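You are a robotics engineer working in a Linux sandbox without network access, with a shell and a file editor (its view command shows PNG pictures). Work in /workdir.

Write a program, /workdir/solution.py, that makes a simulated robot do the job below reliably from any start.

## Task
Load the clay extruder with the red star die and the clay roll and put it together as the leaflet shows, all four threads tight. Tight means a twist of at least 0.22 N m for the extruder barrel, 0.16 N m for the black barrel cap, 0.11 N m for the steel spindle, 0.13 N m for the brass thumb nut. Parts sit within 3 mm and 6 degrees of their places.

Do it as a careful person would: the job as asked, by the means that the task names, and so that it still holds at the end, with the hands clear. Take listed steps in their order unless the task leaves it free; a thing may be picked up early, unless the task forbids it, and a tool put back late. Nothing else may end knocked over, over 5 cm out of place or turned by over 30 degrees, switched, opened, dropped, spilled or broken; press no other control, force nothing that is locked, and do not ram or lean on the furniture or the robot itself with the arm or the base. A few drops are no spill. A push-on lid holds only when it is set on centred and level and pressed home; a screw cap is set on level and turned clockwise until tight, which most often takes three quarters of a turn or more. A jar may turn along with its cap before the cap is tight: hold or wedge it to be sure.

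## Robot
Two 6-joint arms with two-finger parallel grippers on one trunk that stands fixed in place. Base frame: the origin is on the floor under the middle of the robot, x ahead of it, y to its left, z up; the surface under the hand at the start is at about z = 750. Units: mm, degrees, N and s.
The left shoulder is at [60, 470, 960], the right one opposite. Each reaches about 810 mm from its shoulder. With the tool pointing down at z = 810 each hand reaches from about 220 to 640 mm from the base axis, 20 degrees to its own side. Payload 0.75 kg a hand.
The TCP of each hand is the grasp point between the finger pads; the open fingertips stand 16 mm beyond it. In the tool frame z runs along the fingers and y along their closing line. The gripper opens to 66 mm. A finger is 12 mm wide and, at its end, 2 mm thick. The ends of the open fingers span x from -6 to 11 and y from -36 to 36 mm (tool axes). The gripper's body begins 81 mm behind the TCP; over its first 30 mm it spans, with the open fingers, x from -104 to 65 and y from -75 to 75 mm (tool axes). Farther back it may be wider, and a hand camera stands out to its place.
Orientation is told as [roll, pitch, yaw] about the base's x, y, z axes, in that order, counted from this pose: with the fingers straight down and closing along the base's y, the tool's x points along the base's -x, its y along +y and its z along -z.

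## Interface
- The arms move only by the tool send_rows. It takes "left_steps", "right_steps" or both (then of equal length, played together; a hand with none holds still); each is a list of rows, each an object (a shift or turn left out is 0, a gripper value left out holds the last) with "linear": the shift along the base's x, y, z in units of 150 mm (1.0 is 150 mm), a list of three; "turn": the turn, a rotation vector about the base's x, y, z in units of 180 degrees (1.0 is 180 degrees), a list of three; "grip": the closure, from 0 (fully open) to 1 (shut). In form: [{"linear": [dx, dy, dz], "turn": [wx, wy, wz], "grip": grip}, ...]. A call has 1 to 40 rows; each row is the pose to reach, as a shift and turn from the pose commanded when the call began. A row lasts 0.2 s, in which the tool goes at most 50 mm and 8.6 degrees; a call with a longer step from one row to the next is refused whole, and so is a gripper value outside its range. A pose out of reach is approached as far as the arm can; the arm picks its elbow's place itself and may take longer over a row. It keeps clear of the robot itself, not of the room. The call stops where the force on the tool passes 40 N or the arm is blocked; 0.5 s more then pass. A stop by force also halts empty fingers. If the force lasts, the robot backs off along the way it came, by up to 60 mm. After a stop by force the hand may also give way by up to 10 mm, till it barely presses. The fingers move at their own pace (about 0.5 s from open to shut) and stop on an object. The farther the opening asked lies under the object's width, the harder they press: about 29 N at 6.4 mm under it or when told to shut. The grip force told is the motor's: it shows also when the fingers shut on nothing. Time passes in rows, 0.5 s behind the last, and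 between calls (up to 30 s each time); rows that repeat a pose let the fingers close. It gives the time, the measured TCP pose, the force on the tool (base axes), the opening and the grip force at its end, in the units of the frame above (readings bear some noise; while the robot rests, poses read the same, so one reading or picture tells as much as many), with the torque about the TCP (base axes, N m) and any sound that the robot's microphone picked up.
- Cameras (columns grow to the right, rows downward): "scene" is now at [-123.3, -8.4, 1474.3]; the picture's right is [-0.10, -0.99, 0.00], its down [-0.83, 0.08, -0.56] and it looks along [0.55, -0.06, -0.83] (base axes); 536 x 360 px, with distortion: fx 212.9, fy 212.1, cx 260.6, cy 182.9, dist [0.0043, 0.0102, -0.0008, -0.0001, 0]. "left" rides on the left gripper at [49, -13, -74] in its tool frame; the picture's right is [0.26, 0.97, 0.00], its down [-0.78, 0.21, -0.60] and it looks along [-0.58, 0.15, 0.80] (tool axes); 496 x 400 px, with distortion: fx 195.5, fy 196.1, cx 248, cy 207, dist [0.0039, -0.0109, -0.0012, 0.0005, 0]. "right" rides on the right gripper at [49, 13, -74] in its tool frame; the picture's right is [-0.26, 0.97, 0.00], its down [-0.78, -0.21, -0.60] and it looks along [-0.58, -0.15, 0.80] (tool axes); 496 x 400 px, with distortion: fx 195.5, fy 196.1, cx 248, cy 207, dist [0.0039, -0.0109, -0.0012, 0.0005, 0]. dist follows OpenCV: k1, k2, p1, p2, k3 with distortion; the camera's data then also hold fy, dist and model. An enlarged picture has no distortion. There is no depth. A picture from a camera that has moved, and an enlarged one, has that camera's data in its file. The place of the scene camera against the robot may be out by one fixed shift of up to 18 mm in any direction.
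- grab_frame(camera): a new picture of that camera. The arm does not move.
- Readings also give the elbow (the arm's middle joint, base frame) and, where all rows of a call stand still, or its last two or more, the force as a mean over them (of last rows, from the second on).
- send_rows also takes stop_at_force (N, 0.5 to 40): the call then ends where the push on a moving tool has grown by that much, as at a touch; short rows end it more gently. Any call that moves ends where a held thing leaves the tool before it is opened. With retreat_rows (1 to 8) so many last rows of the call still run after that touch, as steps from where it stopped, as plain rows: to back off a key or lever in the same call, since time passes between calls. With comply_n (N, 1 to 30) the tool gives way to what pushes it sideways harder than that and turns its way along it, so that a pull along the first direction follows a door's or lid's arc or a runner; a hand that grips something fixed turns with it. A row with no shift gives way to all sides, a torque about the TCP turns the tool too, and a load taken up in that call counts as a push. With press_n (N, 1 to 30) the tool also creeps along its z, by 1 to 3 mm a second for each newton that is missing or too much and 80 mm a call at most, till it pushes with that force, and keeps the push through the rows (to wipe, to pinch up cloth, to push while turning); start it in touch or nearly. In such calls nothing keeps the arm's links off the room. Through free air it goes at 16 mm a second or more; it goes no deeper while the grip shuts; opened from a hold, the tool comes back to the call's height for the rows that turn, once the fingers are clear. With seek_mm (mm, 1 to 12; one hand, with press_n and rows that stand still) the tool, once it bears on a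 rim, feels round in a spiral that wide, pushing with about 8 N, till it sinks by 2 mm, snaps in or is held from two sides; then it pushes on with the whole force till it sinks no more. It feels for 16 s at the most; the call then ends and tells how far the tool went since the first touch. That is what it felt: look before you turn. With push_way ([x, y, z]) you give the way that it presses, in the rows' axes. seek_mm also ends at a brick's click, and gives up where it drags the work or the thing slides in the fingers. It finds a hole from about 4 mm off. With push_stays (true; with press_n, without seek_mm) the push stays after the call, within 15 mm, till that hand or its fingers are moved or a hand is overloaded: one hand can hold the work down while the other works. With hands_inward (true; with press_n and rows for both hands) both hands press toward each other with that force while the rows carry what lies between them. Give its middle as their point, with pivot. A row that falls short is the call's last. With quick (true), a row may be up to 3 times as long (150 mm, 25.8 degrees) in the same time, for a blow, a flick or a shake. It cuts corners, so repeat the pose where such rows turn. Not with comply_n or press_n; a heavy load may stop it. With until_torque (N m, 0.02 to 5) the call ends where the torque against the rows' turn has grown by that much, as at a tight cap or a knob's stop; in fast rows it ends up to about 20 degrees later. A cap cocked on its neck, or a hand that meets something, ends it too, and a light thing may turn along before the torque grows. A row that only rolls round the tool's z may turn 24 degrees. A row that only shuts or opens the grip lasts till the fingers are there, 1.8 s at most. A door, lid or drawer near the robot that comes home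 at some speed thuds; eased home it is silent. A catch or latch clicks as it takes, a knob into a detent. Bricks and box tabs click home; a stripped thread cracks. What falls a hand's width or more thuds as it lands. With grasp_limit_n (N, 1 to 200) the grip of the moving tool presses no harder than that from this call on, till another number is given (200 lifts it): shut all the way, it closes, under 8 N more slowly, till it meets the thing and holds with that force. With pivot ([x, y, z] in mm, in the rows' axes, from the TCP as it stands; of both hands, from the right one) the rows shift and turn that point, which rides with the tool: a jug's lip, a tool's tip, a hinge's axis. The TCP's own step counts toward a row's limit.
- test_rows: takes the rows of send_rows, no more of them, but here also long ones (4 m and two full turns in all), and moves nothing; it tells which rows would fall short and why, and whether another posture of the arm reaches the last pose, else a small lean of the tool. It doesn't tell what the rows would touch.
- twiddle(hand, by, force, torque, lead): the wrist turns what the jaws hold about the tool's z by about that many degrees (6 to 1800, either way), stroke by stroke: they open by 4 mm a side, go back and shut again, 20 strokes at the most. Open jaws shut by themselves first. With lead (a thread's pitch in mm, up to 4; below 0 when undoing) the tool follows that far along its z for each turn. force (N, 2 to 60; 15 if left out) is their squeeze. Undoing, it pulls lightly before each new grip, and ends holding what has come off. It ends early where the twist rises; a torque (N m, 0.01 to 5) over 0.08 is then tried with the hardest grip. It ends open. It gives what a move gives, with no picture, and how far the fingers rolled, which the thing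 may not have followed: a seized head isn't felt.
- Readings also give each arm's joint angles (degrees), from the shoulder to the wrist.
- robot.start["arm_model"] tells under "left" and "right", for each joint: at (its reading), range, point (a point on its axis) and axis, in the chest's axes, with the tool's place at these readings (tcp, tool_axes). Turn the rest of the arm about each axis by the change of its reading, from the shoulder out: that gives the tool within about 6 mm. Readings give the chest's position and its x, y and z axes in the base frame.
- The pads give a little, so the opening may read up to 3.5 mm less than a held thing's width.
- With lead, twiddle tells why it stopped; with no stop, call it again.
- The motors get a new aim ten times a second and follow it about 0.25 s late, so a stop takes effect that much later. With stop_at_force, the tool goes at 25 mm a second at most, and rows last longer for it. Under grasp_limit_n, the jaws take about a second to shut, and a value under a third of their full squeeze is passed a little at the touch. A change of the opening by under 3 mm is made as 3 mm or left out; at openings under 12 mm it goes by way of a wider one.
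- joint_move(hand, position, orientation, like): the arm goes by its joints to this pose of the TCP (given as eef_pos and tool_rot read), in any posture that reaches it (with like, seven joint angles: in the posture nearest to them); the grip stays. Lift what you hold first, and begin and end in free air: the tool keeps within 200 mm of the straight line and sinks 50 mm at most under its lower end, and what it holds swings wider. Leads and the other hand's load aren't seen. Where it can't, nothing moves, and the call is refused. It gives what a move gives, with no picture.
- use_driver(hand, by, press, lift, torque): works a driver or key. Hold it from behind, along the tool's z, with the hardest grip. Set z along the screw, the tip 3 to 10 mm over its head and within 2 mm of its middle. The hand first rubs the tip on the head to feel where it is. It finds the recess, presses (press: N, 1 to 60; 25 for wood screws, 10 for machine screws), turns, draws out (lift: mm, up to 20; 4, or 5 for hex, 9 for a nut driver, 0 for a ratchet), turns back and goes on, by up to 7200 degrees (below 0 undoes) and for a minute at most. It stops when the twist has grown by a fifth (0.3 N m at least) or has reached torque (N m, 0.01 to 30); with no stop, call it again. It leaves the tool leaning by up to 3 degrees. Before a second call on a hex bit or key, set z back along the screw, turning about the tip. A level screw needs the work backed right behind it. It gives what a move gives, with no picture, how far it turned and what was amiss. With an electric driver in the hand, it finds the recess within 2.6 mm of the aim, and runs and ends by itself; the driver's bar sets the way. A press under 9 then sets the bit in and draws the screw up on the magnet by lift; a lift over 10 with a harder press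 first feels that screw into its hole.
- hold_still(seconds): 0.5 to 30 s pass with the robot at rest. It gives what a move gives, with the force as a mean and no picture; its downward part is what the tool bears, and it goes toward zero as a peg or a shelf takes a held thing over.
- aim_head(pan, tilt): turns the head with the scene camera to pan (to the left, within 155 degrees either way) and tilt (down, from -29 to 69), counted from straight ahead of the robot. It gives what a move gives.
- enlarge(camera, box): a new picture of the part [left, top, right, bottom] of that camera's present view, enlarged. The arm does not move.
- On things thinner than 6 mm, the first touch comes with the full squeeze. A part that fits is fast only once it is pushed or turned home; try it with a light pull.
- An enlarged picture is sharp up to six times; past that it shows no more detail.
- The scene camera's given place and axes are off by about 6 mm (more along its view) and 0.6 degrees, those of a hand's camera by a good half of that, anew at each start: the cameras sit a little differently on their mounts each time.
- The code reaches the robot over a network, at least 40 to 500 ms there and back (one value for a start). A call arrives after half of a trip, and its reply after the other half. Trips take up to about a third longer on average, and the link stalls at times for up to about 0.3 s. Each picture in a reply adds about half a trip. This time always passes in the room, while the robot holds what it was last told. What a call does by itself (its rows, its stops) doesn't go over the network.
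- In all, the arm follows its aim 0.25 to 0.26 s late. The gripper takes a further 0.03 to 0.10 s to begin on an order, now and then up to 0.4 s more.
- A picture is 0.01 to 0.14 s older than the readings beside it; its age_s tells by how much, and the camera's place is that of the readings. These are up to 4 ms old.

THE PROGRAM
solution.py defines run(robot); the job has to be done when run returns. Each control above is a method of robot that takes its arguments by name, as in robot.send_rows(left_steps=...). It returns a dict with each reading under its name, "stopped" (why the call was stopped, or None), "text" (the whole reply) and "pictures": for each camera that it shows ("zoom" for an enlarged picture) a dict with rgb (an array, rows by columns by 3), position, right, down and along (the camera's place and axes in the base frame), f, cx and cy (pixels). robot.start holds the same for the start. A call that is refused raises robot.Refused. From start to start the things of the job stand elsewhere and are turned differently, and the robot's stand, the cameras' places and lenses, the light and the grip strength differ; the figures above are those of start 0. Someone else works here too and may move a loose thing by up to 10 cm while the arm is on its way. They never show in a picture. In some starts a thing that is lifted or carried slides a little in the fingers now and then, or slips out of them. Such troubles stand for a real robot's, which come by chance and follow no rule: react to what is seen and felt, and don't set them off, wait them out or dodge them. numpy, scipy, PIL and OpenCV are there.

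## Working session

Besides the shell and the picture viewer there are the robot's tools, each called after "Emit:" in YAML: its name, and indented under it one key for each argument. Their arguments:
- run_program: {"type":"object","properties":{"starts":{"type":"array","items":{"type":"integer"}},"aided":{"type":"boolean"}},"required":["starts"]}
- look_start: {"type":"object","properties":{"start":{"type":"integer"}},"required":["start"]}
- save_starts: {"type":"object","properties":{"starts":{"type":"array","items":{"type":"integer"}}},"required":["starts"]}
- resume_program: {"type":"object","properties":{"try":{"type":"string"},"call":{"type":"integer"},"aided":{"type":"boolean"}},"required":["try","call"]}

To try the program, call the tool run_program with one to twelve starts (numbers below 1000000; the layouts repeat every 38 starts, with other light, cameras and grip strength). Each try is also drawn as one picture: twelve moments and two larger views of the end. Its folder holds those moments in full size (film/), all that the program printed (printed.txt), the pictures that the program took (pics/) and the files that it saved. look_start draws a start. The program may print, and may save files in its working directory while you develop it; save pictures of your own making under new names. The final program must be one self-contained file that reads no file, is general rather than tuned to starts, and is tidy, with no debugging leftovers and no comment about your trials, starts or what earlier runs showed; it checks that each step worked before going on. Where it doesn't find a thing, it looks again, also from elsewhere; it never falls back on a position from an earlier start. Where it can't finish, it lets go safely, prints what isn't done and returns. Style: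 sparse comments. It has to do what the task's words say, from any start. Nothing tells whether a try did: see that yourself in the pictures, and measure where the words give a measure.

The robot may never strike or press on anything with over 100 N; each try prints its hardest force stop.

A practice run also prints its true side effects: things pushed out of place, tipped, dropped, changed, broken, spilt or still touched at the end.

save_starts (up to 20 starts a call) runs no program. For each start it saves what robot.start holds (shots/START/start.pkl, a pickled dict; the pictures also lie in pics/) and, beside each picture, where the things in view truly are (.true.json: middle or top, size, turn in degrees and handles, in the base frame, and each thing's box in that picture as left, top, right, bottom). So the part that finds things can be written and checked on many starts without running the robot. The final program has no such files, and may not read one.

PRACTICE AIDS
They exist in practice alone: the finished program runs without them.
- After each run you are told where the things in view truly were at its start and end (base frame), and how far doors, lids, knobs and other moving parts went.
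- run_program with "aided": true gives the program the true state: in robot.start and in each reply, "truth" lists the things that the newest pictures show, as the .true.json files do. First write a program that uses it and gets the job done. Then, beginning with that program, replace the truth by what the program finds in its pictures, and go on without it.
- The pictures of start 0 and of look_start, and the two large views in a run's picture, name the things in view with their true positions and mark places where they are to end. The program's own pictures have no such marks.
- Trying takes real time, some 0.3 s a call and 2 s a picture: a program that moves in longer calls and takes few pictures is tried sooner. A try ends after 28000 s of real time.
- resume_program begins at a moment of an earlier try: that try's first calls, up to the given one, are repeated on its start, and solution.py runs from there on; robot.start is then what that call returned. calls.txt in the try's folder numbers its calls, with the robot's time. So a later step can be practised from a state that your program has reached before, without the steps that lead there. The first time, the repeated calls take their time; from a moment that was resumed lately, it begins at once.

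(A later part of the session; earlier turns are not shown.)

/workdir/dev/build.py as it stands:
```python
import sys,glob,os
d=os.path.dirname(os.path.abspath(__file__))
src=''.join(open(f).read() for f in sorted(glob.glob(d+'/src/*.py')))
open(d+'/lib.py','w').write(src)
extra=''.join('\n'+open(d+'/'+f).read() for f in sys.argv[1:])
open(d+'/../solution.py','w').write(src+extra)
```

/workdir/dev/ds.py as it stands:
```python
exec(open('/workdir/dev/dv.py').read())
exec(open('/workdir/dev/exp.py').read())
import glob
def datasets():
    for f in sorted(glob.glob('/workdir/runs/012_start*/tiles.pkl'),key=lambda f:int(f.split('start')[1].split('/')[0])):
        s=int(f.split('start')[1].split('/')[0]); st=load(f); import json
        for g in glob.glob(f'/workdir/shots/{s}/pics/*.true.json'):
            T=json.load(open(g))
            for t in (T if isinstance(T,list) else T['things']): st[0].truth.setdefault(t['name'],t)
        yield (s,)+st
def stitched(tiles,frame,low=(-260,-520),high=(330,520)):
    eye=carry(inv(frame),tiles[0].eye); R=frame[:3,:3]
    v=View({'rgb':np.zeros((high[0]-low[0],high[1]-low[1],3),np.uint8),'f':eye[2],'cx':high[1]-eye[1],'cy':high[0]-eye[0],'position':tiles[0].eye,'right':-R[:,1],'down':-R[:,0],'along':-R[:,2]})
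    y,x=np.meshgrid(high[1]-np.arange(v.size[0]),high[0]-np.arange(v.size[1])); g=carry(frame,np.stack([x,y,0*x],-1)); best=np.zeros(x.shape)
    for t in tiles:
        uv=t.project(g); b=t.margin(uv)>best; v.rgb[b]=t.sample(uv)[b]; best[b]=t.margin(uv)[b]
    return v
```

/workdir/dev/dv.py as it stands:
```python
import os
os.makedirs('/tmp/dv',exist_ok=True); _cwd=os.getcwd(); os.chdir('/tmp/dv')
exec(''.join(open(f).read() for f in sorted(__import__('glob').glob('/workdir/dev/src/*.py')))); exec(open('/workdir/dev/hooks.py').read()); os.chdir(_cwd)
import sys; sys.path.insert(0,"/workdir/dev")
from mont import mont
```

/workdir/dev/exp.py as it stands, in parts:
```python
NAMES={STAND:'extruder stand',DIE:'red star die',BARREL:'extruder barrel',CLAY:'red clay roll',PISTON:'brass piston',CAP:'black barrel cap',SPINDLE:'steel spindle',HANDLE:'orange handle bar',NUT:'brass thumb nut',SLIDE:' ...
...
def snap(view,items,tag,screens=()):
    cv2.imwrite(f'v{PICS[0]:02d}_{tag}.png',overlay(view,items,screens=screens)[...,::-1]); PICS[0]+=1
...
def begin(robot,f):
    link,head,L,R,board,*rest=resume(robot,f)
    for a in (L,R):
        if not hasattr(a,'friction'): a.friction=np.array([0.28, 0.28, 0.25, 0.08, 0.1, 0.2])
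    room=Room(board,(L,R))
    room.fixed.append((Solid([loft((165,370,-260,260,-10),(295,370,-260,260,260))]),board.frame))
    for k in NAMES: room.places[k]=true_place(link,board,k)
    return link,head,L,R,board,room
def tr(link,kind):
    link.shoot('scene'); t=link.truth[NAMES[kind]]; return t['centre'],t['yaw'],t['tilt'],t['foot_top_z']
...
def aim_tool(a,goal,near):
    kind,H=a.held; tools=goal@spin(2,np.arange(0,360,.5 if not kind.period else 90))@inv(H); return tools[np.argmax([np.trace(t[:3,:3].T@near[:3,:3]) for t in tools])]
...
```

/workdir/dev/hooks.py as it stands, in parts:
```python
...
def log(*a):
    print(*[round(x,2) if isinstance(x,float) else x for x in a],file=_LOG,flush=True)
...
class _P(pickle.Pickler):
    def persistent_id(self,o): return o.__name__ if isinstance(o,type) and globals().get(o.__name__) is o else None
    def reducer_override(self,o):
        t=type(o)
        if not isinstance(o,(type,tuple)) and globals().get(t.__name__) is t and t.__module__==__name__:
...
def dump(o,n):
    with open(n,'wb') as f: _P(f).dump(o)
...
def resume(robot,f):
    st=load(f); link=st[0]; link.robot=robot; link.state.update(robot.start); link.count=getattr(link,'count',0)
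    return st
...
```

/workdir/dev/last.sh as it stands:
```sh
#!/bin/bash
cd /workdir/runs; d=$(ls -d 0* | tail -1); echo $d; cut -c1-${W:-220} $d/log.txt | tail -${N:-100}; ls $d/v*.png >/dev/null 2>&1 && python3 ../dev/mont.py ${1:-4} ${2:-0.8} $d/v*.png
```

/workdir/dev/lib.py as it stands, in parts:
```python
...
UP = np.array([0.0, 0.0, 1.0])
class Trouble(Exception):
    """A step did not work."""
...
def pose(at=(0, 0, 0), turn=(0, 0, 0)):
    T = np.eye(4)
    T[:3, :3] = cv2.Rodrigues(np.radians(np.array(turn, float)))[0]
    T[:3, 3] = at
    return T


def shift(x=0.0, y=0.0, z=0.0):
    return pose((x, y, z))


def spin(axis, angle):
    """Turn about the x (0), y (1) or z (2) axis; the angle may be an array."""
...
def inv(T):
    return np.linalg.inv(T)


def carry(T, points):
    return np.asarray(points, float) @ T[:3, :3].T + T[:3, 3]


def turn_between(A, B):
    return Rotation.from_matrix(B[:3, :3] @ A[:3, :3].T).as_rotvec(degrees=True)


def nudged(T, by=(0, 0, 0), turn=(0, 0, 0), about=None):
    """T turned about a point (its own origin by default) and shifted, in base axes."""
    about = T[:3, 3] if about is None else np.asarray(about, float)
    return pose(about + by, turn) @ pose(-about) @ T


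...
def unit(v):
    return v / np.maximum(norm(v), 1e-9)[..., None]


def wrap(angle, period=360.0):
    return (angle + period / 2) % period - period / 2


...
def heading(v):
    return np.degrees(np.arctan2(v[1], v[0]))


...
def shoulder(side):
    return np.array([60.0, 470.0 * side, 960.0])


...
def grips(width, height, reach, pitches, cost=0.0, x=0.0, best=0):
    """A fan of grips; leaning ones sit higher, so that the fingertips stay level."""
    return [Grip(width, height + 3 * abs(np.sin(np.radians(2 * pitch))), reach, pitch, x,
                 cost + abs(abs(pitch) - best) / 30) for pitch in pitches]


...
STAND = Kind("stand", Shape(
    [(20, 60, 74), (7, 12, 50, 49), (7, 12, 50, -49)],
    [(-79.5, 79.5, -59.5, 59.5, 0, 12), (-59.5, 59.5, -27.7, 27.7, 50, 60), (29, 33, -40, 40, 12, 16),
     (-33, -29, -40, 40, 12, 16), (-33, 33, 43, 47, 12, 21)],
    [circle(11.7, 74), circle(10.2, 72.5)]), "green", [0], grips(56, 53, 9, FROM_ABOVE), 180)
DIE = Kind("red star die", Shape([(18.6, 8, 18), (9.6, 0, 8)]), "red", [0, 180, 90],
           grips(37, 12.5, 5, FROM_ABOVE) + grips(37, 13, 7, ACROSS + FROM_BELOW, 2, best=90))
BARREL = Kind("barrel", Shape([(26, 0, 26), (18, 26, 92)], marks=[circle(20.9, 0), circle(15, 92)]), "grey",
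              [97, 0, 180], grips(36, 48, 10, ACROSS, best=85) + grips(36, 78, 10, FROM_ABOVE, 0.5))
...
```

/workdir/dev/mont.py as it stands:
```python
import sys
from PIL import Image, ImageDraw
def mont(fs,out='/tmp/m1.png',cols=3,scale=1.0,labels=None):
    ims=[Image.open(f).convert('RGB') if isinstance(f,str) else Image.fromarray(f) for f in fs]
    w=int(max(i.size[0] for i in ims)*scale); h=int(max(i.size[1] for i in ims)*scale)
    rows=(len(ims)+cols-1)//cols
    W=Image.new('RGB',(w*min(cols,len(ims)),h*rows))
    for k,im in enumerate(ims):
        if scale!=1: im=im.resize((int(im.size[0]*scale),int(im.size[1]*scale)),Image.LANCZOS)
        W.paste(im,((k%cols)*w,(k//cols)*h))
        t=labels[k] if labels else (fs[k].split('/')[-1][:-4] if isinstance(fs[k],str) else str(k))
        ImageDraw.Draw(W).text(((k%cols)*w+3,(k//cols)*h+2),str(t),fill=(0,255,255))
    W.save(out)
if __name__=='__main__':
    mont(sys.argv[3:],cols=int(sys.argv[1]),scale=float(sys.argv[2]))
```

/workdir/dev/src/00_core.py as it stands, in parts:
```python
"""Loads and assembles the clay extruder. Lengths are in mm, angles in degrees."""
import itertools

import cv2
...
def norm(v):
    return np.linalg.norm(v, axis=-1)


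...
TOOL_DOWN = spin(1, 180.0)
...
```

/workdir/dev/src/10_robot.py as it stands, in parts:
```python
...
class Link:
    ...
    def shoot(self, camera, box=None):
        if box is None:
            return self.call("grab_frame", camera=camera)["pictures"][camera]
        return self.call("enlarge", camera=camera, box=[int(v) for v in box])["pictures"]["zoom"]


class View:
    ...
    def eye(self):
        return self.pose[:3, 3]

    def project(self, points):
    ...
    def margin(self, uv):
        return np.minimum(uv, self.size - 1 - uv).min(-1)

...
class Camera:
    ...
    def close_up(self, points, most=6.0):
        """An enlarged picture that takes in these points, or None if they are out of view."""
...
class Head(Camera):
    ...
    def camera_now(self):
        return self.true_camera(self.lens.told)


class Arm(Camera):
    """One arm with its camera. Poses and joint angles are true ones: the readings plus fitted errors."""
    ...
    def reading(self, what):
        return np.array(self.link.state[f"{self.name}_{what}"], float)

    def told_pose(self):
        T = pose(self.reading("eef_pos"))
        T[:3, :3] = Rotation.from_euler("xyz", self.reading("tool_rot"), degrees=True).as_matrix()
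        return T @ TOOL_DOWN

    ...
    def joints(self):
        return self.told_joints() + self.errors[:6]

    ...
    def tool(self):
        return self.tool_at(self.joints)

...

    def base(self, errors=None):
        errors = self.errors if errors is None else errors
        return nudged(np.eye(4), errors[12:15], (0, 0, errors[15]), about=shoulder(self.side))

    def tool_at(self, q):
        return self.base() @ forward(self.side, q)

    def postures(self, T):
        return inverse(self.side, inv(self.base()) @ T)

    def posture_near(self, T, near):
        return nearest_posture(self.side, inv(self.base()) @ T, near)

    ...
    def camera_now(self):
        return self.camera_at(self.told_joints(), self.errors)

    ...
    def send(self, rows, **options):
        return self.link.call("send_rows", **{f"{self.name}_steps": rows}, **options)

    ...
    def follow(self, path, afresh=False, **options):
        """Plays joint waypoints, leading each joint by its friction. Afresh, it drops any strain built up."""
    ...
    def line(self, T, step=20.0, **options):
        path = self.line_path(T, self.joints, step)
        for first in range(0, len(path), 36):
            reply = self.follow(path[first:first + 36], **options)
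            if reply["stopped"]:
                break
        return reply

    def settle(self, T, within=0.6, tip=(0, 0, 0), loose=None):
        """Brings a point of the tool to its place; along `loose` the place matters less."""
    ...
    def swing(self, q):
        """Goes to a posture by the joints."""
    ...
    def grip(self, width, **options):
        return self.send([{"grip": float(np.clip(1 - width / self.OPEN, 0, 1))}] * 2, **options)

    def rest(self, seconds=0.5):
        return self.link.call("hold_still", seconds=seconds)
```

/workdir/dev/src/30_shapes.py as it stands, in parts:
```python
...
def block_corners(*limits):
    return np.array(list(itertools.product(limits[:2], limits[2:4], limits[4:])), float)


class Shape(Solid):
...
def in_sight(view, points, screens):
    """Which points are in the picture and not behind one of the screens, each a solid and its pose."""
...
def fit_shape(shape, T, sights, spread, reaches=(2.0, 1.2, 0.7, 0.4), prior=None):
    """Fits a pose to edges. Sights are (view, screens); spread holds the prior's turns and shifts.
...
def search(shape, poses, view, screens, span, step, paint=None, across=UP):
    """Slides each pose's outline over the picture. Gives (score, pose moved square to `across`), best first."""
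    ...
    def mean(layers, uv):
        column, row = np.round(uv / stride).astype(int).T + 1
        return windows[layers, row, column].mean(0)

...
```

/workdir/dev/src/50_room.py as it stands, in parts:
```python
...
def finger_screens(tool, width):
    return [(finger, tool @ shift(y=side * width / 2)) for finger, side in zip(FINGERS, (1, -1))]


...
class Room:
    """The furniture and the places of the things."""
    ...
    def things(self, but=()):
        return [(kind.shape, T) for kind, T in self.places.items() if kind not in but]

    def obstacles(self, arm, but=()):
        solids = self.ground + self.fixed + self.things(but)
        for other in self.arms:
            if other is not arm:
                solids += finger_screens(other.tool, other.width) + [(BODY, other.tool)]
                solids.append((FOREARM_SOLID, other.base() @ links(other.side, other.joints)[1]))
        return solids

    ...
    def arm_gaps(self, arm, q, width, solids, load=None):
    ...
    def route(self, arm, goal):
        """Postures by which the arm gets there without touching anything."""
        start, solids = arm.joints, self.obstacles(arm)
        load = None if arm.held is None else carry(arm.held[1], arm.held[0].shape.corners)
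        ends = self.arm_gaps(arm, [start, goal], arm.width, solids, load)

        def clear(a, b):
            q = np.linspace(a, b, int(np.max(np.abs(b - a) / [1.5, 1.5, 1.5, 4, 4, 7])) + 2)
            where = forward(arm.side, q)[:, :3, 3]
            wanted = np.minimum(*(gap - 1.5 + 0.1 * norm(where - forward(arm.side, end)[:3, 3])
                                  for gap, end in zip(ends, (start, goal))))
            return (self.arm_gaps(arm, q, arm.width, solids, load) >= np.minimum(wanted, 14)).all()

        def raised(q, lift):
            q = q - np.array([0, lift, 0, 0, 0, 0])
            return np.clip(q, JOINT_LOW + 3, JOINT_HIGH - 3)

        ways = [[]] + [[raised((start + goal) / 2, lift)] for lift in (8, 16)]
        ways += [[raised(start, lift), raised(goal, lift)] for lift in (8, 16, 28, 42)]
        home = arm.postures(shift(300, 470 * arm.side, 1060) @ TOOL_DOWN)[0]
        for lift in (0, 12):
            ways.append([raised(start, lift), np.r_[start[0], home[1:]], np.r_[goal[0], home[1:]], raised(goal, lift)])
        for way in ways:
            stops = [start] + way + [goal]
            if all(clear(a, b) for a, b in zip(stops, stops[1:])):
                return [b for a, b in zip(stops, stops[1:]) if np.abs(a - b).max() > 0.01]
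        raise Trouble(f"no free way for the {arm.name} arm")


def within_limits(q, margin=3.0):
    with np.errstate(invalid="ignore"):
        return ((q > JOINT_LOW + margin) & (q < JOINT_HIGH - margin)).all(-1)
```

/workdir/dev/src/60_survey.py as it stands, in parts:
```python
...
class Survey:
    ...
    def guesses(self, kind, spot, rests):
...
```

```bash
cd /workdir/dev; cat > src/70_hands.py <<'E'


# ---------------------------------------------------------------- looking, reaching and gripping

def awkwardness(q):
    """What a posture costs; infinite where the arm cannot hold it well."""
    with np.errstate(invalid="ignore", divide="ignore"):
        cost = np.abs(q[..., 3]) / 120 + np.abs(q[..., 5]) / 240 + 25 / np.abs(q[..., 4]) + 25 / (q[..., 2] - 12)
        return np.where(within_limits(q, 7) & (np.abs(q[..., 4]) > 12) & (q[..., 2] > 22), cost, np.inf)


def opening(grip):
    return min(Arm.OPEN, grip.width + 16)


def nearest_turn(tools, T):
    return tools[np.einsum("nij,ij->n", tools[:, :3, :3], T[:3, :3]).argmax()]


def raised_by(tools, height, back=0.0):
    """Tool poses drawn back along the fingers and lifted within the plane between them."""
    closing = tools[..., :3, 1]
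    moved = tools.copy()
    moved[..., :3, 3] += height * unit(UP - closing * closing[..., 2:]) - back * tools[..., :3, 2]
    return moved


class Stance:
    """Tool poses that an arm can take one after the other, with the postures for them."""

    def __init__(self, arm, grip, cost, tools, joints):
        self.arm, self.grip, self.cost, self.tools, self.joints = arm, grip, cost, tools, joints


class Hands:
    """What both arms do with the things in the room."""

    def __init__(self, link, board, arms):
        self.link, self.board, self.arms = link, board, arms
        self.room = Room(board, arms)

    def stance(self, arm, grip, paths, solids, extra=0.0, width=None, load=None):
        """The best of these paths of tool poses, or None."""
        q = np.moveaxis(arm.postures(paths), 2, 1)
        cost = awkwardness(q).max(-1) + np.reshape(extra, (-1, 1))
        with np.errstate(invalid="ignore"):
            cost[~(np.abs(np.diff(q, axis=2)).max((2, 3), initial=0) < 50)] = np.inf
        best = None
        for index in zip(*np.unravel_index(np.argsort(cost, axis=None), cost.shape)):
            if cost[index] >= (np.inf if best is None else best.cost):
                break
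            gap = self.room.arm_gaps(arm, q[index], width or opening(grip), solids, load).min()
            total = cost[index] + 0.5 * max(3 - gap, 0) + 3 * max(-gap, 0)
            if gap > -3 and (best is None or total < best.cost):
                best = Stance(arm, grip, total, paths[index[0]], q[index])
        return best

    def go(self, arm, q):
        for stop in self.room.route(arm, q):
            if arm.swing(stop)["stopped"]:
                raise Trouble(f"the {arm.name} arm was stopped on its way")

    def screens(self, arm, but=()):
        solids = finger_screens(arm.tool, arm.width) + self.room.things(but)
        if arm.held is not None and arm.held[0] not in but:
            solids.append((arm.held[0].shape, arm.tool @ arm.held[1]))
        return solids

    def look(self, arm, kind, guesses, span, spread, focus=None, across=UP):
        """Fits a thing in an enlarged picture of the hand's camera: (support, pose)."""
        shape = kind.shape
        points = carry(guesses[0], shape.corners if focus is None else focus)
        arm.rest()
        view = arm.close_up(np.concatenate([points + span * d for d in np.r_[np.eye(3)[:2], -np.eye(3)[:2]]]))
        if view is None:
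            return 0.0, guesses[0]
        screens = self.screens(arm, [kind])
        found = [T for _, T in search(shape, guesses, view, screens, span, 0.6, across=across)[:3]]
        fits = [fit_shape(shape, T, [(view, screens)], spread, (2.5, 1.5, 0.8, 0.4)) for T in found + [guesses[0]]]
        T, support = max(fits, key=lambda fit: fit[1])
        return support, T
E
python3 - <<'E'
import re
s=open('hooks.py').read()
s=s.replace("def persistent_id(self,o): return o.__name__ if isinstance(o,type) and globals().get(o.__name__) is o else None",
"""def persistent_id(self,o):
        if isinstance(o,(Kind,Solid)): return next((n for n,v in globals().items() if v is o and n.isupper()),None)
        return o.__name__ if isinstance(o,type) and globals().get(o.__name__) is o else None""")
open('hooks.py','w').write(s)
E
cat > exp2.py <<'E'
_look=Hands.look
def _l(self,arm,kind,guesses,*a,**k):
    sh=arm.close_up; got=[]
    arm.close_up=lambda *p,**q:(got.append(sh(*p,**q)),got[-1])[1]
    try: s,T=_look(self,arm,kind,guesses,*a,**k)
    finally: del arm.close_up
    log('look',kind.name,round(s,2),turn_between(guesses[0],T),carry(T,kind.shape.middle)-carry(guesses[0],kind.shape.middle))
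    if got and got[0] is not None: snap(got[0],[(kind.shape,T)],kind.name.split()[-1],self.screens(arm,[kind]))
    return s,T
Hands.look=_l
def start6(robot):
    link,head,L,R,board,room=begin(robot,'/workdir/runs/008_start6/cal.pkl')
    for a in (L,R): a.aim=a.told_pose()
    h=Hands(link,board,(L,R)); h.room=room; h.head=head; return h
def save(h,name):
    dump((h.link,h),name+'.pkl'); log('SAVED',name,h.link.count)
def cont(robot,f): return resume(robot,'/workdir/runs/'+f+'.pkl')[1]
def xpick(h,a,kind,g):
    room=h.room; P=room.places[kind]; tools=P@kind.turns@g.tool
    st=h.stance(a,g,np.stack([raised_by(tools,20,40),raised_by(tools,12),tools],1),room.obstacles(a)); log('pick',kind.name,st.cost,st.joints[-1])
    a.grip(opening(g)); h.go(a,st.joints[0])
    lying=abs(P[2,2])<.7 or kind.period
    s,P=h.look(a,kind,[nudged(P,turn=(0,0,y),about=carry(P,kind.shape.middle)) for y in ((0,-3,3,-6,6,-9,9) if lying else (0,))],14,(3,3,3,5,5,.7) if abs(P[2,2])<.7 else (.3,.3,3,5,5,.5))
    T=nearest_turn(P@spin(2,np.arange(0,360,kind.period or 1.))@g.tool,st.tools[-1])
    a.line(raised_by(T,18)); a.settle(raised_by(T,14),1,loose=UP); a.line(raised_by(T,3),6); a.settle(T,.8)
    a.grip(0,grasp_limit_n=kind.squeeze); log('shut',a.width,a.reading('gripper_force')); H=inv(a.tool)@P; del room.places[kind]
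    a.line(nudged(T,(0,0,60)),10); a.held=(kind,H); xheld(h,a)
def xheld(h,a):
    kind,H=a.held; a.rest(); P=a.tool@H
    s,P=h.look(a,kind,[nudged(P,turn=a.tool[:3,1]*t,about=a.tool[:3,3]) for t in (0,-4,4)],5,(3,3,3,2,2,2),across=a.camera_now()[:3,2]); a.held=(kind,inv(a.tool)@P)
def xbring(h,a,host,z,rise,focus,az=0,views=((0,25),)):
    """rise: entry height over the seat"""
    room=h.room; kind,H=a.held; G=room.places[host]@shift(z=z)
    radial=heading(G[:3,3]-shoulder(a.side))+az
    tools=G@spin(2,np.arange(0,360,90 if kind.period else 2.))@inv(H)
    T=tools[np.argmax(tools[:,:2,2]@[np.cos(np.radians(radial)),np.sin(np.radians(radial))])]
    back=-unit(T[:3,2]*[1,1,0]); b,u=views[0]
    qs=a.postures(nudged(T,back*b+[0,0,rise+u])); q=qs[np.nanargmin(np.abs(qs[:,3]))]; log('bring',q); h.go(a,q)
    xheld(h,a)
    P=room.places[host]; s,P2=h.look(a,host,[P],5,(.2,.2,2,3,3,.5),focus)
    if s>.5: room.places[host]=P2
    T=aim_tool(a,room.places[host]@shift(z=z),T); tip=a.held[1][:3,3]
    if b:
        qs=a.postures(nudged(T,(0,0,rise+15))); h.go(a,qs[np.nanargmin(np.abs(qs[:,3]))])
    a.line(nudged(T,(0,0,rise+8)),6); a.settle(nudged(T,(0,0,rise+5)),.5,tip,UP); a.line(nudged(T,(0,0,rise+1)),3); a.settle(nudged(T,(0,0,rise+1)),.5,tip,UP); where(a,T,'over')
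    return T
def where(a,T,tag):
    tip=a.held[1][:3,3] if a.held else np.zeros(3); log(tag,'#',a.link.count,'off',carry(a.tool,tip)-carry(T,tip),turn_between(T,a.tool),'F',a.reading('force'),'M',a.reading('ft_torque'),'w',a.width)
def xseek(a,T,n=8,mm=3):
    r=a.send([{}]*3,press_n=n,seek_mm=mm,push_way=[0,0,-1]); a.aim=a.told_pose(); a.slack=np.zeros(6); where(a,T,'seek')
def xlet(h,a,back=40):
    kind,H=a.held; h.room.places[kind]=a.tool@H; a.grip(min(66,a.width+18)); a.held=None; a.line(raised_by(a.tool,15,back),10)
E
cat > t10.py <<'E'
def run(robot):
    h=start6(robot); L,R=h.arms; a=L; link=h.link; room=h.room
    xpick(h,a,DIE,DIE.grips[3]); T=xbring(h,a,STAND,66,8,block_corners(-35,35,-30,30,55,76)); xseek(a,T); xlet(h,a); log(tr(link,DIE))
    room.places[BARREL]=pose((8.8+506-1,14+163,783),(0,0,6))@spin(1,97)@shift(z=-46)
    xpick(h,a,BARREL,BARREL.grips[2]); save(h,'a')
    T=xbring(h,a,STAND,62,22,block_corners(-35,35,-30,30,55,76),views=((70,0),)); h.T=T; save(h,'b')
    xseek(a,T); log(tr(link,BARREL)); save(h,'c')
E
python3 build.py hooks.py exp.py exp2.py t10.py
```

```text
(no output)
```

Emit:
resume_program:
  try: "008_start6"
  call: 68
  aided: true

```text
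start 6: the program crashed; ended at 136 s after 37 calls; force stops 0; side effects: none; picture: runs/017_start6/film.png
truly, at the start (base frame, mm): extruder stand middle [500.0, 30.0, 797.0], turned -90.0 degrees; red star die middle [555.0, 256.0, 769.0], turned 133.0 degrees; red clay roll middle [527.0, 339.0, 788.0], turned 54.0 degrees; brass piston middle [425.0, 150.0, 772.0], turned 0.0 degrees; orange handle bar middle [365.0, -136.0, 766.0], turned 69.0 degrees; white catch slide middle [323.0, 93.0, 768.0], turned 59.0 degrees; extruder barrel middle [506.0, 156.0, 783.0], turned 6.0 degrees; black barrel cap middle [564.0, -93.0, 780.0], turned -175.0 degrees; steel spindle middle [298.0, -268.0, 775.0], turned -19.0 degrees; brass thumb nut middle [598.0, -231.0, 766.0], turned -148.0 degrees; blue round die middle [345.0, 190.0, 769.0], turned -90.0 degrees; extruder ware board middle [440.0, 30.0, 763.0], turned -90.0 degrees; yellow square die middle [345.0, 340.0, 769.0], turned -90.0 degrees; extruder leaflet middle [711.0, 33.0, 883.0], turned -91.0 degrees
truly, at the end (base frame, mm): extruder stand middle [500.0, 30.0, 797.0], turned -90.0 degrees; red star die middle [501.0, 30.0, 835.0], turned 34.0 degrees; red clay roll middle [527.0, 339.0, 788.0], turned 54.0 degrees; brass piston middle [425.0, 150.0, 772.0], turned 0.0 degrees; orange handle bar middle [365.0, -136.0, 766.0], turned 69.0 degrees; white catch slide middle [323.0, 93.0, 768.0], turned 59.0 degrees; extruder barrel middle [505.0, 166.0, 783.0], turned 78.0 degrees; black barrel cap middle [564.0, -93.0, 780.0], turned -175.0 degrees; steel spindle middle [299.0, -266.0, 775.0], turned 68.0 degrees; brass thumb nut middle [598.0, -231.0, 766.0], turned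 -148.0 degrees; extruder ware board middle [440.0, 30.0, 763.0], turned -90.0 degrees; extruder leaflet middle [711.0, 33.0, 883.0], turned -91.0 degrees; blue round die middle [345.0, 190.0, 769.0], turned -90.0 degrees; yellow square die middle [345.0, 340.0, 769.0], turned -90.0 degrees
Traceback (most recent call last):
  File "solution.py", line 1393, in run
    xpick(h,a,BARREL,BARREL.grips[2]); save(h,'a')
    ~~~~~^^^^^^^^^^^^^^^^^^^^^^^^^^^^
  File "solution.py", line 1355, in xpick
    st=h.stance(a,g,np.stack([raised_by(tools,20,40),raised_by(tools,12),tools],1),room.obstacles(a)); log('pick',kind.name,st.cost,st.joints[-1])
                                                                                                                            ^^^^^^^
AttributeError: 'NoneType' object has no attribute 'cost'
```

```bash
cd /workdir/dev; ./last.sh 4 0.7
```

```text
017_start6
pick red star die 1.52 [ 34.91  49.66  69.61 -31.08  65.34 106.43]
look red star die 1.0 [ 0.09 -0.08 -0.  ] [ 0.02 -0.01  0.35]
shut 35.3 31.5
look red star die 1.0 [-0.07 -0.43  0.01] [-0.52  0.05  0.6 ]
bring [46.92 39.31 68.9  -2.88 43.91  6.65]
look red star die 1.0 [-0.04  0.12  0.03] [-1.61  0.45 -0.46]
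look stand 0.57 [ 0.05 -0.01  0.54] [ 0.53  0.29 -0.32]
over # 101 off [0.18 0.38 9.24] [-0.19 -0.01  0.06] F [ 1.2 -1.3  2.1] M [ 0.08  0.07 -0.08] w 35.3
   # 102 send_rows stopped: stopped in row 3 (left hand): it sank and bears again, or is held from two sides; the commanded pose is now the measured one
   # 102 send_rows ['the left tool went since the first touch: [0.3, 0.2, -4.6]']
seek # 102 off [ 1.31 -0.36  1.14] [-0.4  -0.35 -0.29] F [ 6.6 -5.4  3.6] M [0.38 0.24 0.04] w 35.3
([501.0, 30.0, 835.0], 34.0, 0, [826.0, 844.0])
```

```bash
cd /workdir/dev; cat > /tmp/a.py <<'E'
exec(open('/workdir/dev/ds.py').read())
class R_: start={}
link,head,L,R,board,room=begin(R_,'/workdir/runs/008_start6/cal.pkl')
h=Hands(link,board,(L,R)); h.room=room
room.places[BARREL]=pose((8.8+506-1,14+163,783),(0,0,6))@spin(1,97)@shift(z=-46); P=room.places[BARREL]
for g in BARREL.grips[:6]:
    tools=P@BARREL.turns@g.tool; paths=np.stack([raised_by(tools,20,40),raised_by(tools,12),tools],1)
    q=np.moveaxis(L.postures(paths),2,1); c=awkwardness(q).max(-1); best=[]
    for i in zip(*np.nonzero(np.isfinite(c))):
        gs=[room.arm_gaps(L,q[i],52,[s]).min() for s in room.obstacles(L)]; best.append((round(min(gs),1),int(np.argmin(gs)),q[i][-1].round()))
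    print(g.pitch,sorted(best,key=lambda b:-b[0])[:2])
print([k.name for k in room.places])
E
python3 /tmp/a.py
```

```text
-90 [(np.float64(7.1), 7, array([34., 53., 58.,  5., 75., 38.])), (np.float64(5.2), 1, array([29., 47., 72., 19., 60., 27.]))]
90 [(np.float64(7.4), 7, array([  34.,   52.,   59.,    5.,   74., -141.])), (np.float64(5.2), 1, array([  30.,   46.,   73.,   19.,   59., -153.]))]
-75 [(np.float64(-3.9), 4, array([26., 58., 52., 24., 82., 25.])), (np.float64(-3.9), 4, array([  26.,   58.,   52., -156.,  -82., -155.]))]
75 [(np.float64(4.2), 1, array([  27.,   57.,   54.,   25.,   81., -155.])), (np.float64(4.2), 1, array([  27.,   57.,   54., -155.,  -81.,   25.]))]
-60 []
60 []
['stand', 'red star die', 'barrel', 'clay roll', 'piston', 'barrel cap', 'spindle', 'handle bar', 'thumb nut', 'catch slide', 'blue die', 'yellow die']
```

```bash
cd /workdir/dev; cat >> src/70_hands.py <<'E'

    def viewpoint(self, arm, kind, T, focus, near):
        """A posture close to the given one from which the hand's camera sees that part of the thing."""
        middle = carry(T, focus.mean(0))
        edges = kind.shape.edges[:, :3]
        edges = carry(T, edges[((edges >= focus.min(0)) & (edges <= focus.max(0))).all(1)][::3])
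        facing = heading(arm.tool_at(near)[:3, 2] + 0.1 * unit(middle - shoulder(arm.side)))
        tools = []
        for turn, down, aside, low, distance in itertools.product(
                (0, -25, 25), (25, 40, 55), (0, -30, 30), (0, 15, 28), (105, 140, 190)):
            sight = spin(2, facing + turn)[:3, :3] @ spin(1, down)[:3, 0]
            level = spin(2, facing + turn + aside) @ spin(1, down - low - 53) @ TOOL_DOWN
            tools.append(pose(middle - sight * distance - level[:3, :3] @ arm.mount[:3, 3]) @ level)
        tools = np.array(tools)
        q = arm.postures(tools)
        cost = awkwardness(q) + np.nan_to_num(np.abs(q - near) @ [2, 2, 2, 1, 1, 1]) / 100
        cost += norm(tools[:, :3, 3] - middle)[:, None] / 60
        solids, lens, best = self.room.obstacles(arm), copy.copy(arm.lens), (np.inf, None)
        for index in zip(*np.unravel_index(np.argsort(cost, axis=None), cost.shape)):
            if cost[index] >= best[0]:
                break
            tool = tools[index[0]]
            lens.pose = tool @ arm.mount
            if lens.margin(lens.project(middle)) < 45:
                continue
            total = cost[index] + 8 * (1 - in_sight(lens, edges, self.screens(arm, [kind], tool)).mean())
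            if total < best[0] and self.room.arm_gaps(arm, q[index], arm.width, solids, arm.load())[0] > 8:
                best = (total, q[index])
        if best[1] is None:
            raise Trouble(f"no place from which to look at the {kind.name}")
        return best[1]
E
python3 - <<'E'
s=open('src/70_hands.py').read()
s=s.replace('''    def screens(self, arm, but=()):
        solids = finger_screens(arm.tool, arm.width) + self.room.things(but)
        if arm.held is not None and arm.held[0] not in but:
            solids.append((arm.held[0].shape, arm.tool @ arm.held[1]))
        return solids''','''    def screens(self, arm, but=(), tool=None):
        tool = arm.tool if tool is None else tool
        solids = finger_screens(tool, arm.width) + self.room.things(but)
        if arm.held is not None and arm.held[0] not in but:
            solids.append((arm.held[0].shape, tool @ arm.held[1]))
        return solids''')
open('src/70_hands.py','w').write(s)
s=open('src/00_core.py').read().replace("import itertools\n","import copy\nimport itertools\n"); open('src/00_core.py','w').write(s)
s=open('src/10_robot.py').read().replace('''    def base(self, errors=None):''','''    def load(self):
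        """The corners of what the hand holds, in the tool frame."""
        return None if self.held is None else carry(self.held[1], self.held[0].shape.corners)

    def base(self, errors=None):'''); open('src/10_robot.py','w').write(s)
s=open('src/50_room.py').read().replace('''        start, solids = arm.joints, self.obstacles(arm)
        load = None if arm.held is None else carry(arm.held[1], arm.held[0].shape.corners)
''','''        start, solids, load = arm.joints, self.obstacles(arm), arm.load()
'''); open('src/50_room.py','w').write(s)
s=open('exp2.py').read()
a=s.index("    back=-unit(T[:3,2]*[1,1,0]); b,u"); b=s.index("    a.line(nudged(T,(0,0,rise+8)),6)")
s=s[:a]+'''    qs=a.postures(nudged(T,(0,0,rise+18))); q=qs[np.nanargmin(np.abs(qs[:,3]))]; t0=time.time(); qv=h.viewpoint(a,host,room.places[host],focus,q); log('bring',q,qv,time.time()-t0); h.go(a,qv)
    P=room.places[host]; s,P2=h.look(a,host,[P],5,(.2,.2,2,3,3,.5),focus)
    if s>.5: room.places[host]=P2
    h.go(a,q); xheld(h,a)
    T=aim_tool(a,room.places[host]@shift(z=z),T); tip=a.held[1][:3,3]
'''+s[b:]
open('exp2.py','w').write(s)
E
sed -i 's/BARREL.grips\[2\]/BARREL.grips[0]/; s/,views=((70,0),)//; s/xlet(h,a); log(tr(link,DIE))/xlet(h,a); log(tr(link,DIE)); save(h,"d")/' t10.py
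python3 build.py hooks.py exp.py exp2.py t10.py
```

```text
(no output)
```

Emit:
resume_program:
  try: "008_start6"
  call: 68
  aided: true

```text
start 6: the program ran to its end; ended at 204 s after 77 calls; force stops 0; side effects: ex barrel is still touched; picture: runs/018_start6/film.png
truly, at the start (base frame, mm): extruder stand middle [500.0, 30.0, 797.0], turned -90.0 degrees; red star die middle [555.0, 256.0, 769.0], turned 133.0 degrees; red clay roll middle [527.0, 339.0, 788.0], turned 54.0 degrees; brass piston middle [425.0, 150.0, 772.0], turned 0.0 degrees; orange handle bar middle [365.0, -136.0, 766.0], turned 69.0 degrees; white catch slide middle [323.0, 93.0, 768.0], turned 59.0 degrees; extruder barrel middle [506.0, 156.0, 783.0], turned 6.0 degrees; black barrel cap middle [564.0, -93.0, 780.0], turned -175.0 degrees; steel spindle middle [298.0, -268.0, 775.0], turned -19.0 degrees; brass thumb nut middle [598.0, -231.0, 766.0], turned -148.0 degrees; blue round die middle [345.0, 190.0, 769.0], turned -90.0 degrees; extruder ware board middle [440.0, 30.0, 763.0], turned -90.0 degrees; yellow square die middle [345.0, 340.0, 769.0], turned -90.0 degrees; extruder leaflet middle [711.0, 33.0, 883.0], turned -91.0 degrees
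truly, at the end (base frame, mm): extruder stand middle [500.0, 30.0, 797.0], turned -90.0 degrees; red star die middle [501.0, 30.0, 835.0], turned 35.0 degrees; red clay roll middle [527.0, 339.0, 788.0], turned 54.0 degrees; brass piston middle [425.0, 150.0, 772.0], turned 0.0 degrees; orange handle bar middle [365.0, -136.0, 766.0], turned 69.0 degrees; white catch slide middle [323.0, 93.0, 768.0], turned 59.0 degrees; extruder barrel middle [500.0, 30.0, 874.0], turned 127.0 degrees; black barrel cap middle [564.0, -93.0, 780.0], turned -175.0 degrees; steel spindle middle [299.0, -265.0, 775.0], turned 68.0 degrees; brass thumb nut middle [598.0, -231.0, 766.0], turned -148.0 degrees; extruder ware board middle [440.0, 30.0, 763.0], turned -90.0 degrees; extruder leaflet middle [711.0, 33.0, 883.0], turned -91.0 degrees; blue round die middle [345.0, 190.0, 769.0], turned -90.0 degrees; yellow square die middle [345.0, 340.0, 769.0], turned -90.0 degrees
```

```bash
cd /workdir/dev; ./last.sh 4 0.7
```

```text
018_start6
pick red star die 1.52 [ 34.91  49.66  69.61 -31.08  65.34 106.43]
look red star die 1.0 [ 0.09 -0.08 -0.  ] [ 0.02 -0.01  0.35]
shut 35.3 31.6
look red star die 1.0 [ 0.35 -0.38  0.  ] [-1.06  0.93  1.04]
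bring [46.77 39.99 69.17 -2.23 43.24  5.75] [45.32 39.7  65.46 -1.08 48.85  2.38] 0.03
look stand 0.69 [ 0.07  0.07 -0.34] [ 0.42  0.19 -0.49]
look red star die 1.0 [ 0.04  0.27 -0.  ] [-2.12  1.11 -0.19]
over # 106 off [-0.14  0.91  9.99] [ 0.24 -0.07 -0.15] F [-5.4  4.6  0.4] M [-0.02  0.   -0.07] w 35.3
   # 107 send_rows ['the left tool went since the first touch: [-2.3, 2.0, -4.8]']
seek # 107 off [0.08 0.57 2.97] [-1.45 -2.04  0.51] F [ 8.8 -8.3  8.7] M [0.06 0.08 0.09] w 35.3
   # 108 send_rows ["left hand out of reach, approached as far as the arm can: row 1 (row 1: the arm can't take that pose from this posture; short by 0.0 mm and 4.0 degrees)"]
([501.0, 30.0, 835.0], 35.0, 0, [826.0, 844.0])
SAVED d 110
pick barrel 1.11 [29.33 46.64 71.73 18.84 59.78 27.11]
look barrel 0.62 [ 0.21 -0.2  -4.49] [2.67 3.42 0.4 ]
shut 35.3 32.1
look barrel 0.52 [-0.   -0.62 -0.14] [0.69 0.35 0.98]
SAVED a 126
bring [ 47.64  39.22 104.75   5.13 -53.73  -2.94] [40.36 37.01 75.54 -1.38 39.47  2.72] 0.24
look stand 0.65 [ 0.08 -0.1   0.39] [ 0.23 -0.39  0.17]
look barrel 0.66 [0.46 1.16 0.  ] [-2.34  0.2  -0.4 ]
over # 143 off [ 0.25  0.05 22.45] [ 0.23 -0.01 -0.08] F [-2.3  1.7  0.8] M [-0.09 -0.17  0.08] w 35.3
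SAVED b 143
   # 144 send_rows ['the left tool went since the first touch: [1.2, -0.4, -4.6]']
seek # 144 off [ 1.98 -2.44  2.74] [-2.88 -2.28 -3.29] F [ 1.1 -4.7  8.5] M [-0.18 -0.27 -0.09] w 35.3
([500.0, 30.0, 874.0], 127.0, 0, [828.0, 921.0])
SAVED c 145
```

View /tmp/m1.png

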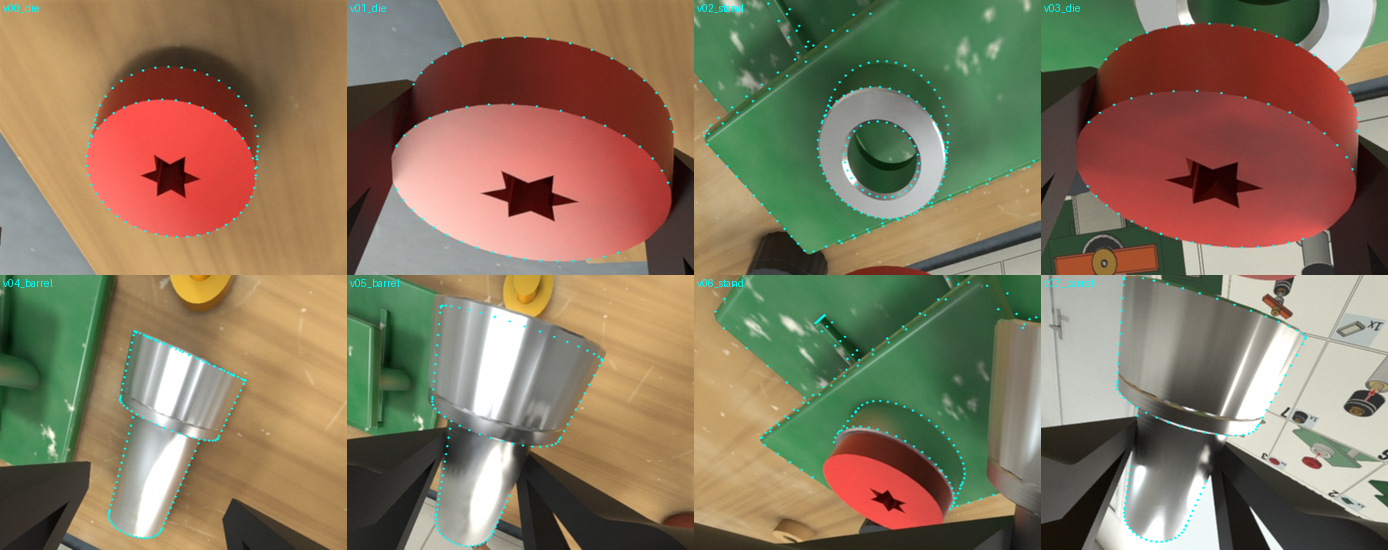

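```bash
cd /workdir/dev; cat >> exp2.py <<'E'
def arc(a,T,axis,by,dz=0,step=5,lead=0):
    n=int(np.ceil(abs(by)/step)); q=a.joints; path=[]
    for k in range(1,n+1):
        q=a.posture_near(nudged(T,(0,0,dz+lead*by/360*k/n),(0,0,by*k/n),axis),q); path.append(q)
    return path
def tz(link,kind):
    link.shoot('scene'); t=link.truth[NAMES[kind]]; return [t['centre'],t['yaw'],t['tilt']]
def az(a,T): return round(wrap(heading(a.tool[:3,1])-heading(T[:3,1])),1)
E
cat > t11.py <<'E'
def run(robot):
    h=cont(robot,'018_start6/c'); L,R=h.arms; a=L; link=h.link; room=h.room; T=h.T; axis=room.places[STAND][:3,3]
    a.line(nudged(T,(0,0,3))); a.settle(nudged(T,(0,0,3)),.7,loose=UP); where(a,T,'upright'); log(tz(link,BARREL))
    z=a.tool[2,3]-T[2,3]; th=0
    for k in range(7):
        T0=nudged(T,(0,0,z),(0,0,th),axis)
        r=a.follow(arc(a,T0,axis,-40-th,-2),until_torque=.3); where(a,nudged(T,turn=(0,0,az(a,T)),about=axis),f'stroke {k} az {az(a,T)}'); log(tz(link,BARREL))
        if r['stopped']: break
        a.grip(56); z=a.tool[2,3]-T[2,3]; log('open',tz(link,BARREL))
        a.follow(arc(a,nudged(T,(0,0,z),(0,0,-40),axis),axis,80)); th=40; a.settle(nudged(T,(0,0,z),(0,0,th),axis),1.2,loose=UP); a.grip(0)
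    save(h,'e')
E
python3 build.py hooks.py exp.py exp2.py t11.py
```

```text
(no output)
```

Emit:
resume_program:
  try: "018_start6"
  call: 145
  aided: true

```text
start 6: the program ran to its end; ended at 292 s after 56 calls; force stops 0; side effects: ex star is still touched; picture: runs/019_start6/film.png
truly, at the start (base frame, mm): extruder stand middle [500.0, 30.0, 797.0], turned -90.0 degrees; red star die middle [555.0, 256.0, 769.0], turned 133.0 degrees; red clay roll middle [527.0, 339.0, 788.0], turned 54.0 degrees; brass piston middle [425.0, 150.0, 772.0], turned 0.0 degrees; orange handle bar middle [365.0, -136.0, 766.0], turned 69.0 degrees; white catch slide middle [323.0, 93.0, 768.0], turned 59.0 degrees; extruder barrel middle [506.0, 156.0, 783.0], turned 6.0 degrees; black barrel cap middle [564.0, -93.0, 780.0], turned -175.0 degrees; steel spindle middle [298.0, -268.0, 775.0], turned -19.0 degrees; brass thumb nut middle [598.0, -231.0, 766.0], turned -148.0 degrees; blue round die middle [345.0, 190.0, 769.0], turned -90.0 degrees; extruder ware board middle [440.0, 30.0, 763.0], turned -90.0 degrees; yellow square die middle [345.0, 340.0, 769.0], turned -90.0 degrees; extruder leaflet middle [711.0, 33.0, 883.0], turned -91.0 degrees
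truly, at the end (base frame, mm): extruder stand middle [501.0, 30.0, 797.0], turned -90.0 degrees; red clay roll middle [527.0, 339.0, 788.0], turned 54.0 degrees; brass piston middle [425.0, 150.0, 772.0], turned 0.0 degrees; orange handle bar middle [365.0, -136.0, 766.0], turned 69.0 degrees; white catch slide middle [323.0, 93.0, 768.0], turned 59.0 degrees; extruder barrel middle [582.0, 39.0, 791.0], turned 47.0 degrees; black barrel cap middle [564.0, -93.0, 780.0], turned -175.0 degrees; steel spindle middle [298.0, -265.0, 775.0], turned 68.0 degrees; brass thumb nut middle [598.0, -231.0, 766.0], turned -148.0 degrees; extruder ware board middle [440.0, 30.0, 763.0], turned -90.0 degrees; extruder leaflet middle [714.0, 33.0, 883.0], turned -91.0 degrees; blue round die middle [345.0, 190.0, 769.0], turned -90.0 degrees; yellow square die middle [345.0, 340.0, 769.0], turned -90.0 degrees
```

```bash
cd /workdir/dev; ./last.sh 4 0.7
```

```text
019_start6
upright # 152 off [0.37 0.03 2.39] [-0.03 -0.01 -0.08] F [  9.7 -12.1  17.4] M [-0.08  0.08  0.06] w 35.3
[[501.0, 30.0, 874.0], 129.0, 0]
stroke 0 az -38.8 # 154 off [ 2.7   4.23 -2.55] [ 1.73 -2.2   0.06] F [-5.  -4.1 20.5] M [-0.15  0.35  0.32] w 35.6
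[[501.0, 30.0, 874.0], 91.0, 0]
open [[501.0, 30.0, 874.0], 82.0, 0]
stroke 1 az -39.7 # 162 off [ 0.5   0.29 -9.5 ] [ 0.06 -0.23  0.03] F [-10.    4.3   6.1] M [ 0.07 -0.06  0.19] w 0.0
[[582.0, 39.0, 791.0], 46.0, 118]
open [[582.0, 39.0, 791.0], 46.0, 118]
stroke 2 az -39.9 # 168 off [  0.58   0.22 -11.71] [ 0.23 -0.11  0.04] F [-10.9   4.4   6.9] M [ 0.14 -0.05  0.14] w 0.0
[[582.0, 39.0, 791.0], 46.0, 118]
open [[582.0, 39.0, 791.0], 46.0, 118]
stroke 3 az -40.0 # 175 off [  1.01  -1.86 -12.66] [-0.19 -0.42  0.03] F [-10.1   5.2   7.3] M [ 0.16 -0.04  0.15] w 0.0
[[582.0, 39.0, 791.0], 46.0, 118]
open [[582.0, 39.0, 791.0], 46.0, 118]
stroke 4 az -39.5 # 181 off [  1.31   2.76 -13.81] [ 0.25 -0.68  0.03] F [-10.3   4.7   6.4] M [ 0.12 -0.06  0.11] w 0.0
[[582.0, 39.0, 791.0], 46.0, 118]
open [[582.0, 39.0, 791.0], 46.0, 118]
stroke 5 az -39.5 # 188 off [  2.94   0.52 -12.85] [-0.41 -0.37  0.02] F [-9.8  4.5  7.7] M [ 0.09 -0.01  0.14] w 0.0
[[582.0, 39.0, 791.0], 46.0, 118]
open [[582.0, 39.0, 791.0], 47.0, 118]
stroke 6 az -39.9 # 196 off [  0.95   2.89 -13.61] [ 0.32 -0.27  0.04] F [-10.3   4.3   5.6] M [ 0.14 -0.06  0.15] w 0.0
[[582.0, 39.0, 791.0], 47.0, 118]
open [[582.0, 39.0, 791.0], 47.0, 118]
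SAVED e 201
```

```bash
cd /workdir/runs/019_start6; ls . film pics | head -60; sed -n 143,165p calls.txt
```

```text
.:
calls.txt
e.pkl
film
film.png
log.txt
pics
printed.txt
solution.py

film:
00_87s.png
01_106s.png
02_119s.png
03_156s.png
04_185s.png
05_211s.png
06_215s.png
07_228s.png
08_248s.png
09_261s.png
10_273s.png
11_292s.png

pics:
175_scene.json
175_scene.png
183_scene.json
183_scene.png
185_scene.json
185_scene.png
187_scene.json
187_scene.png
194_scene.json
194_scene.png
196_scene.json
196_scene.png
200_scene.json
200_scene.png
202_scene.json
202_scene.png
207_scene.json
207_scene.png
209_scene.json
209_scene.png
213_scene.json
213_scene.png
215_scene.json
215_scene.png
220_scene.json
220_scene.png
222_scene.json
222_scene.png
228_scene.json
228_scene.png
230_scene.json
230_scene.png
143 185.5 s send_rows
144 203.7 s send_rows
145 203.7 s grab_frame
146 204.8 s send_rows
147 205.7 s send_rows
148 206.7 s send_rows
149 207.7 s send_rows
150 208.7 s send_rows
151 209.6 s send_rows
152 210.6 s send_rows
153 210.7 s grab_frame
154 213.4 s send_rows
155 213.5 s grab_frame
156 214.7 s send_rows
157 214.8 s grab_frame
158 218.7 s send_rows
159 219.9 s send_rows
160 220.9 s send_rows
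161 222.3 s send_rows
162 226.5 s send_rows
163 226.5 s grab_frame
164 228.0 s send_rows
165 228.0 s grab_frame
```

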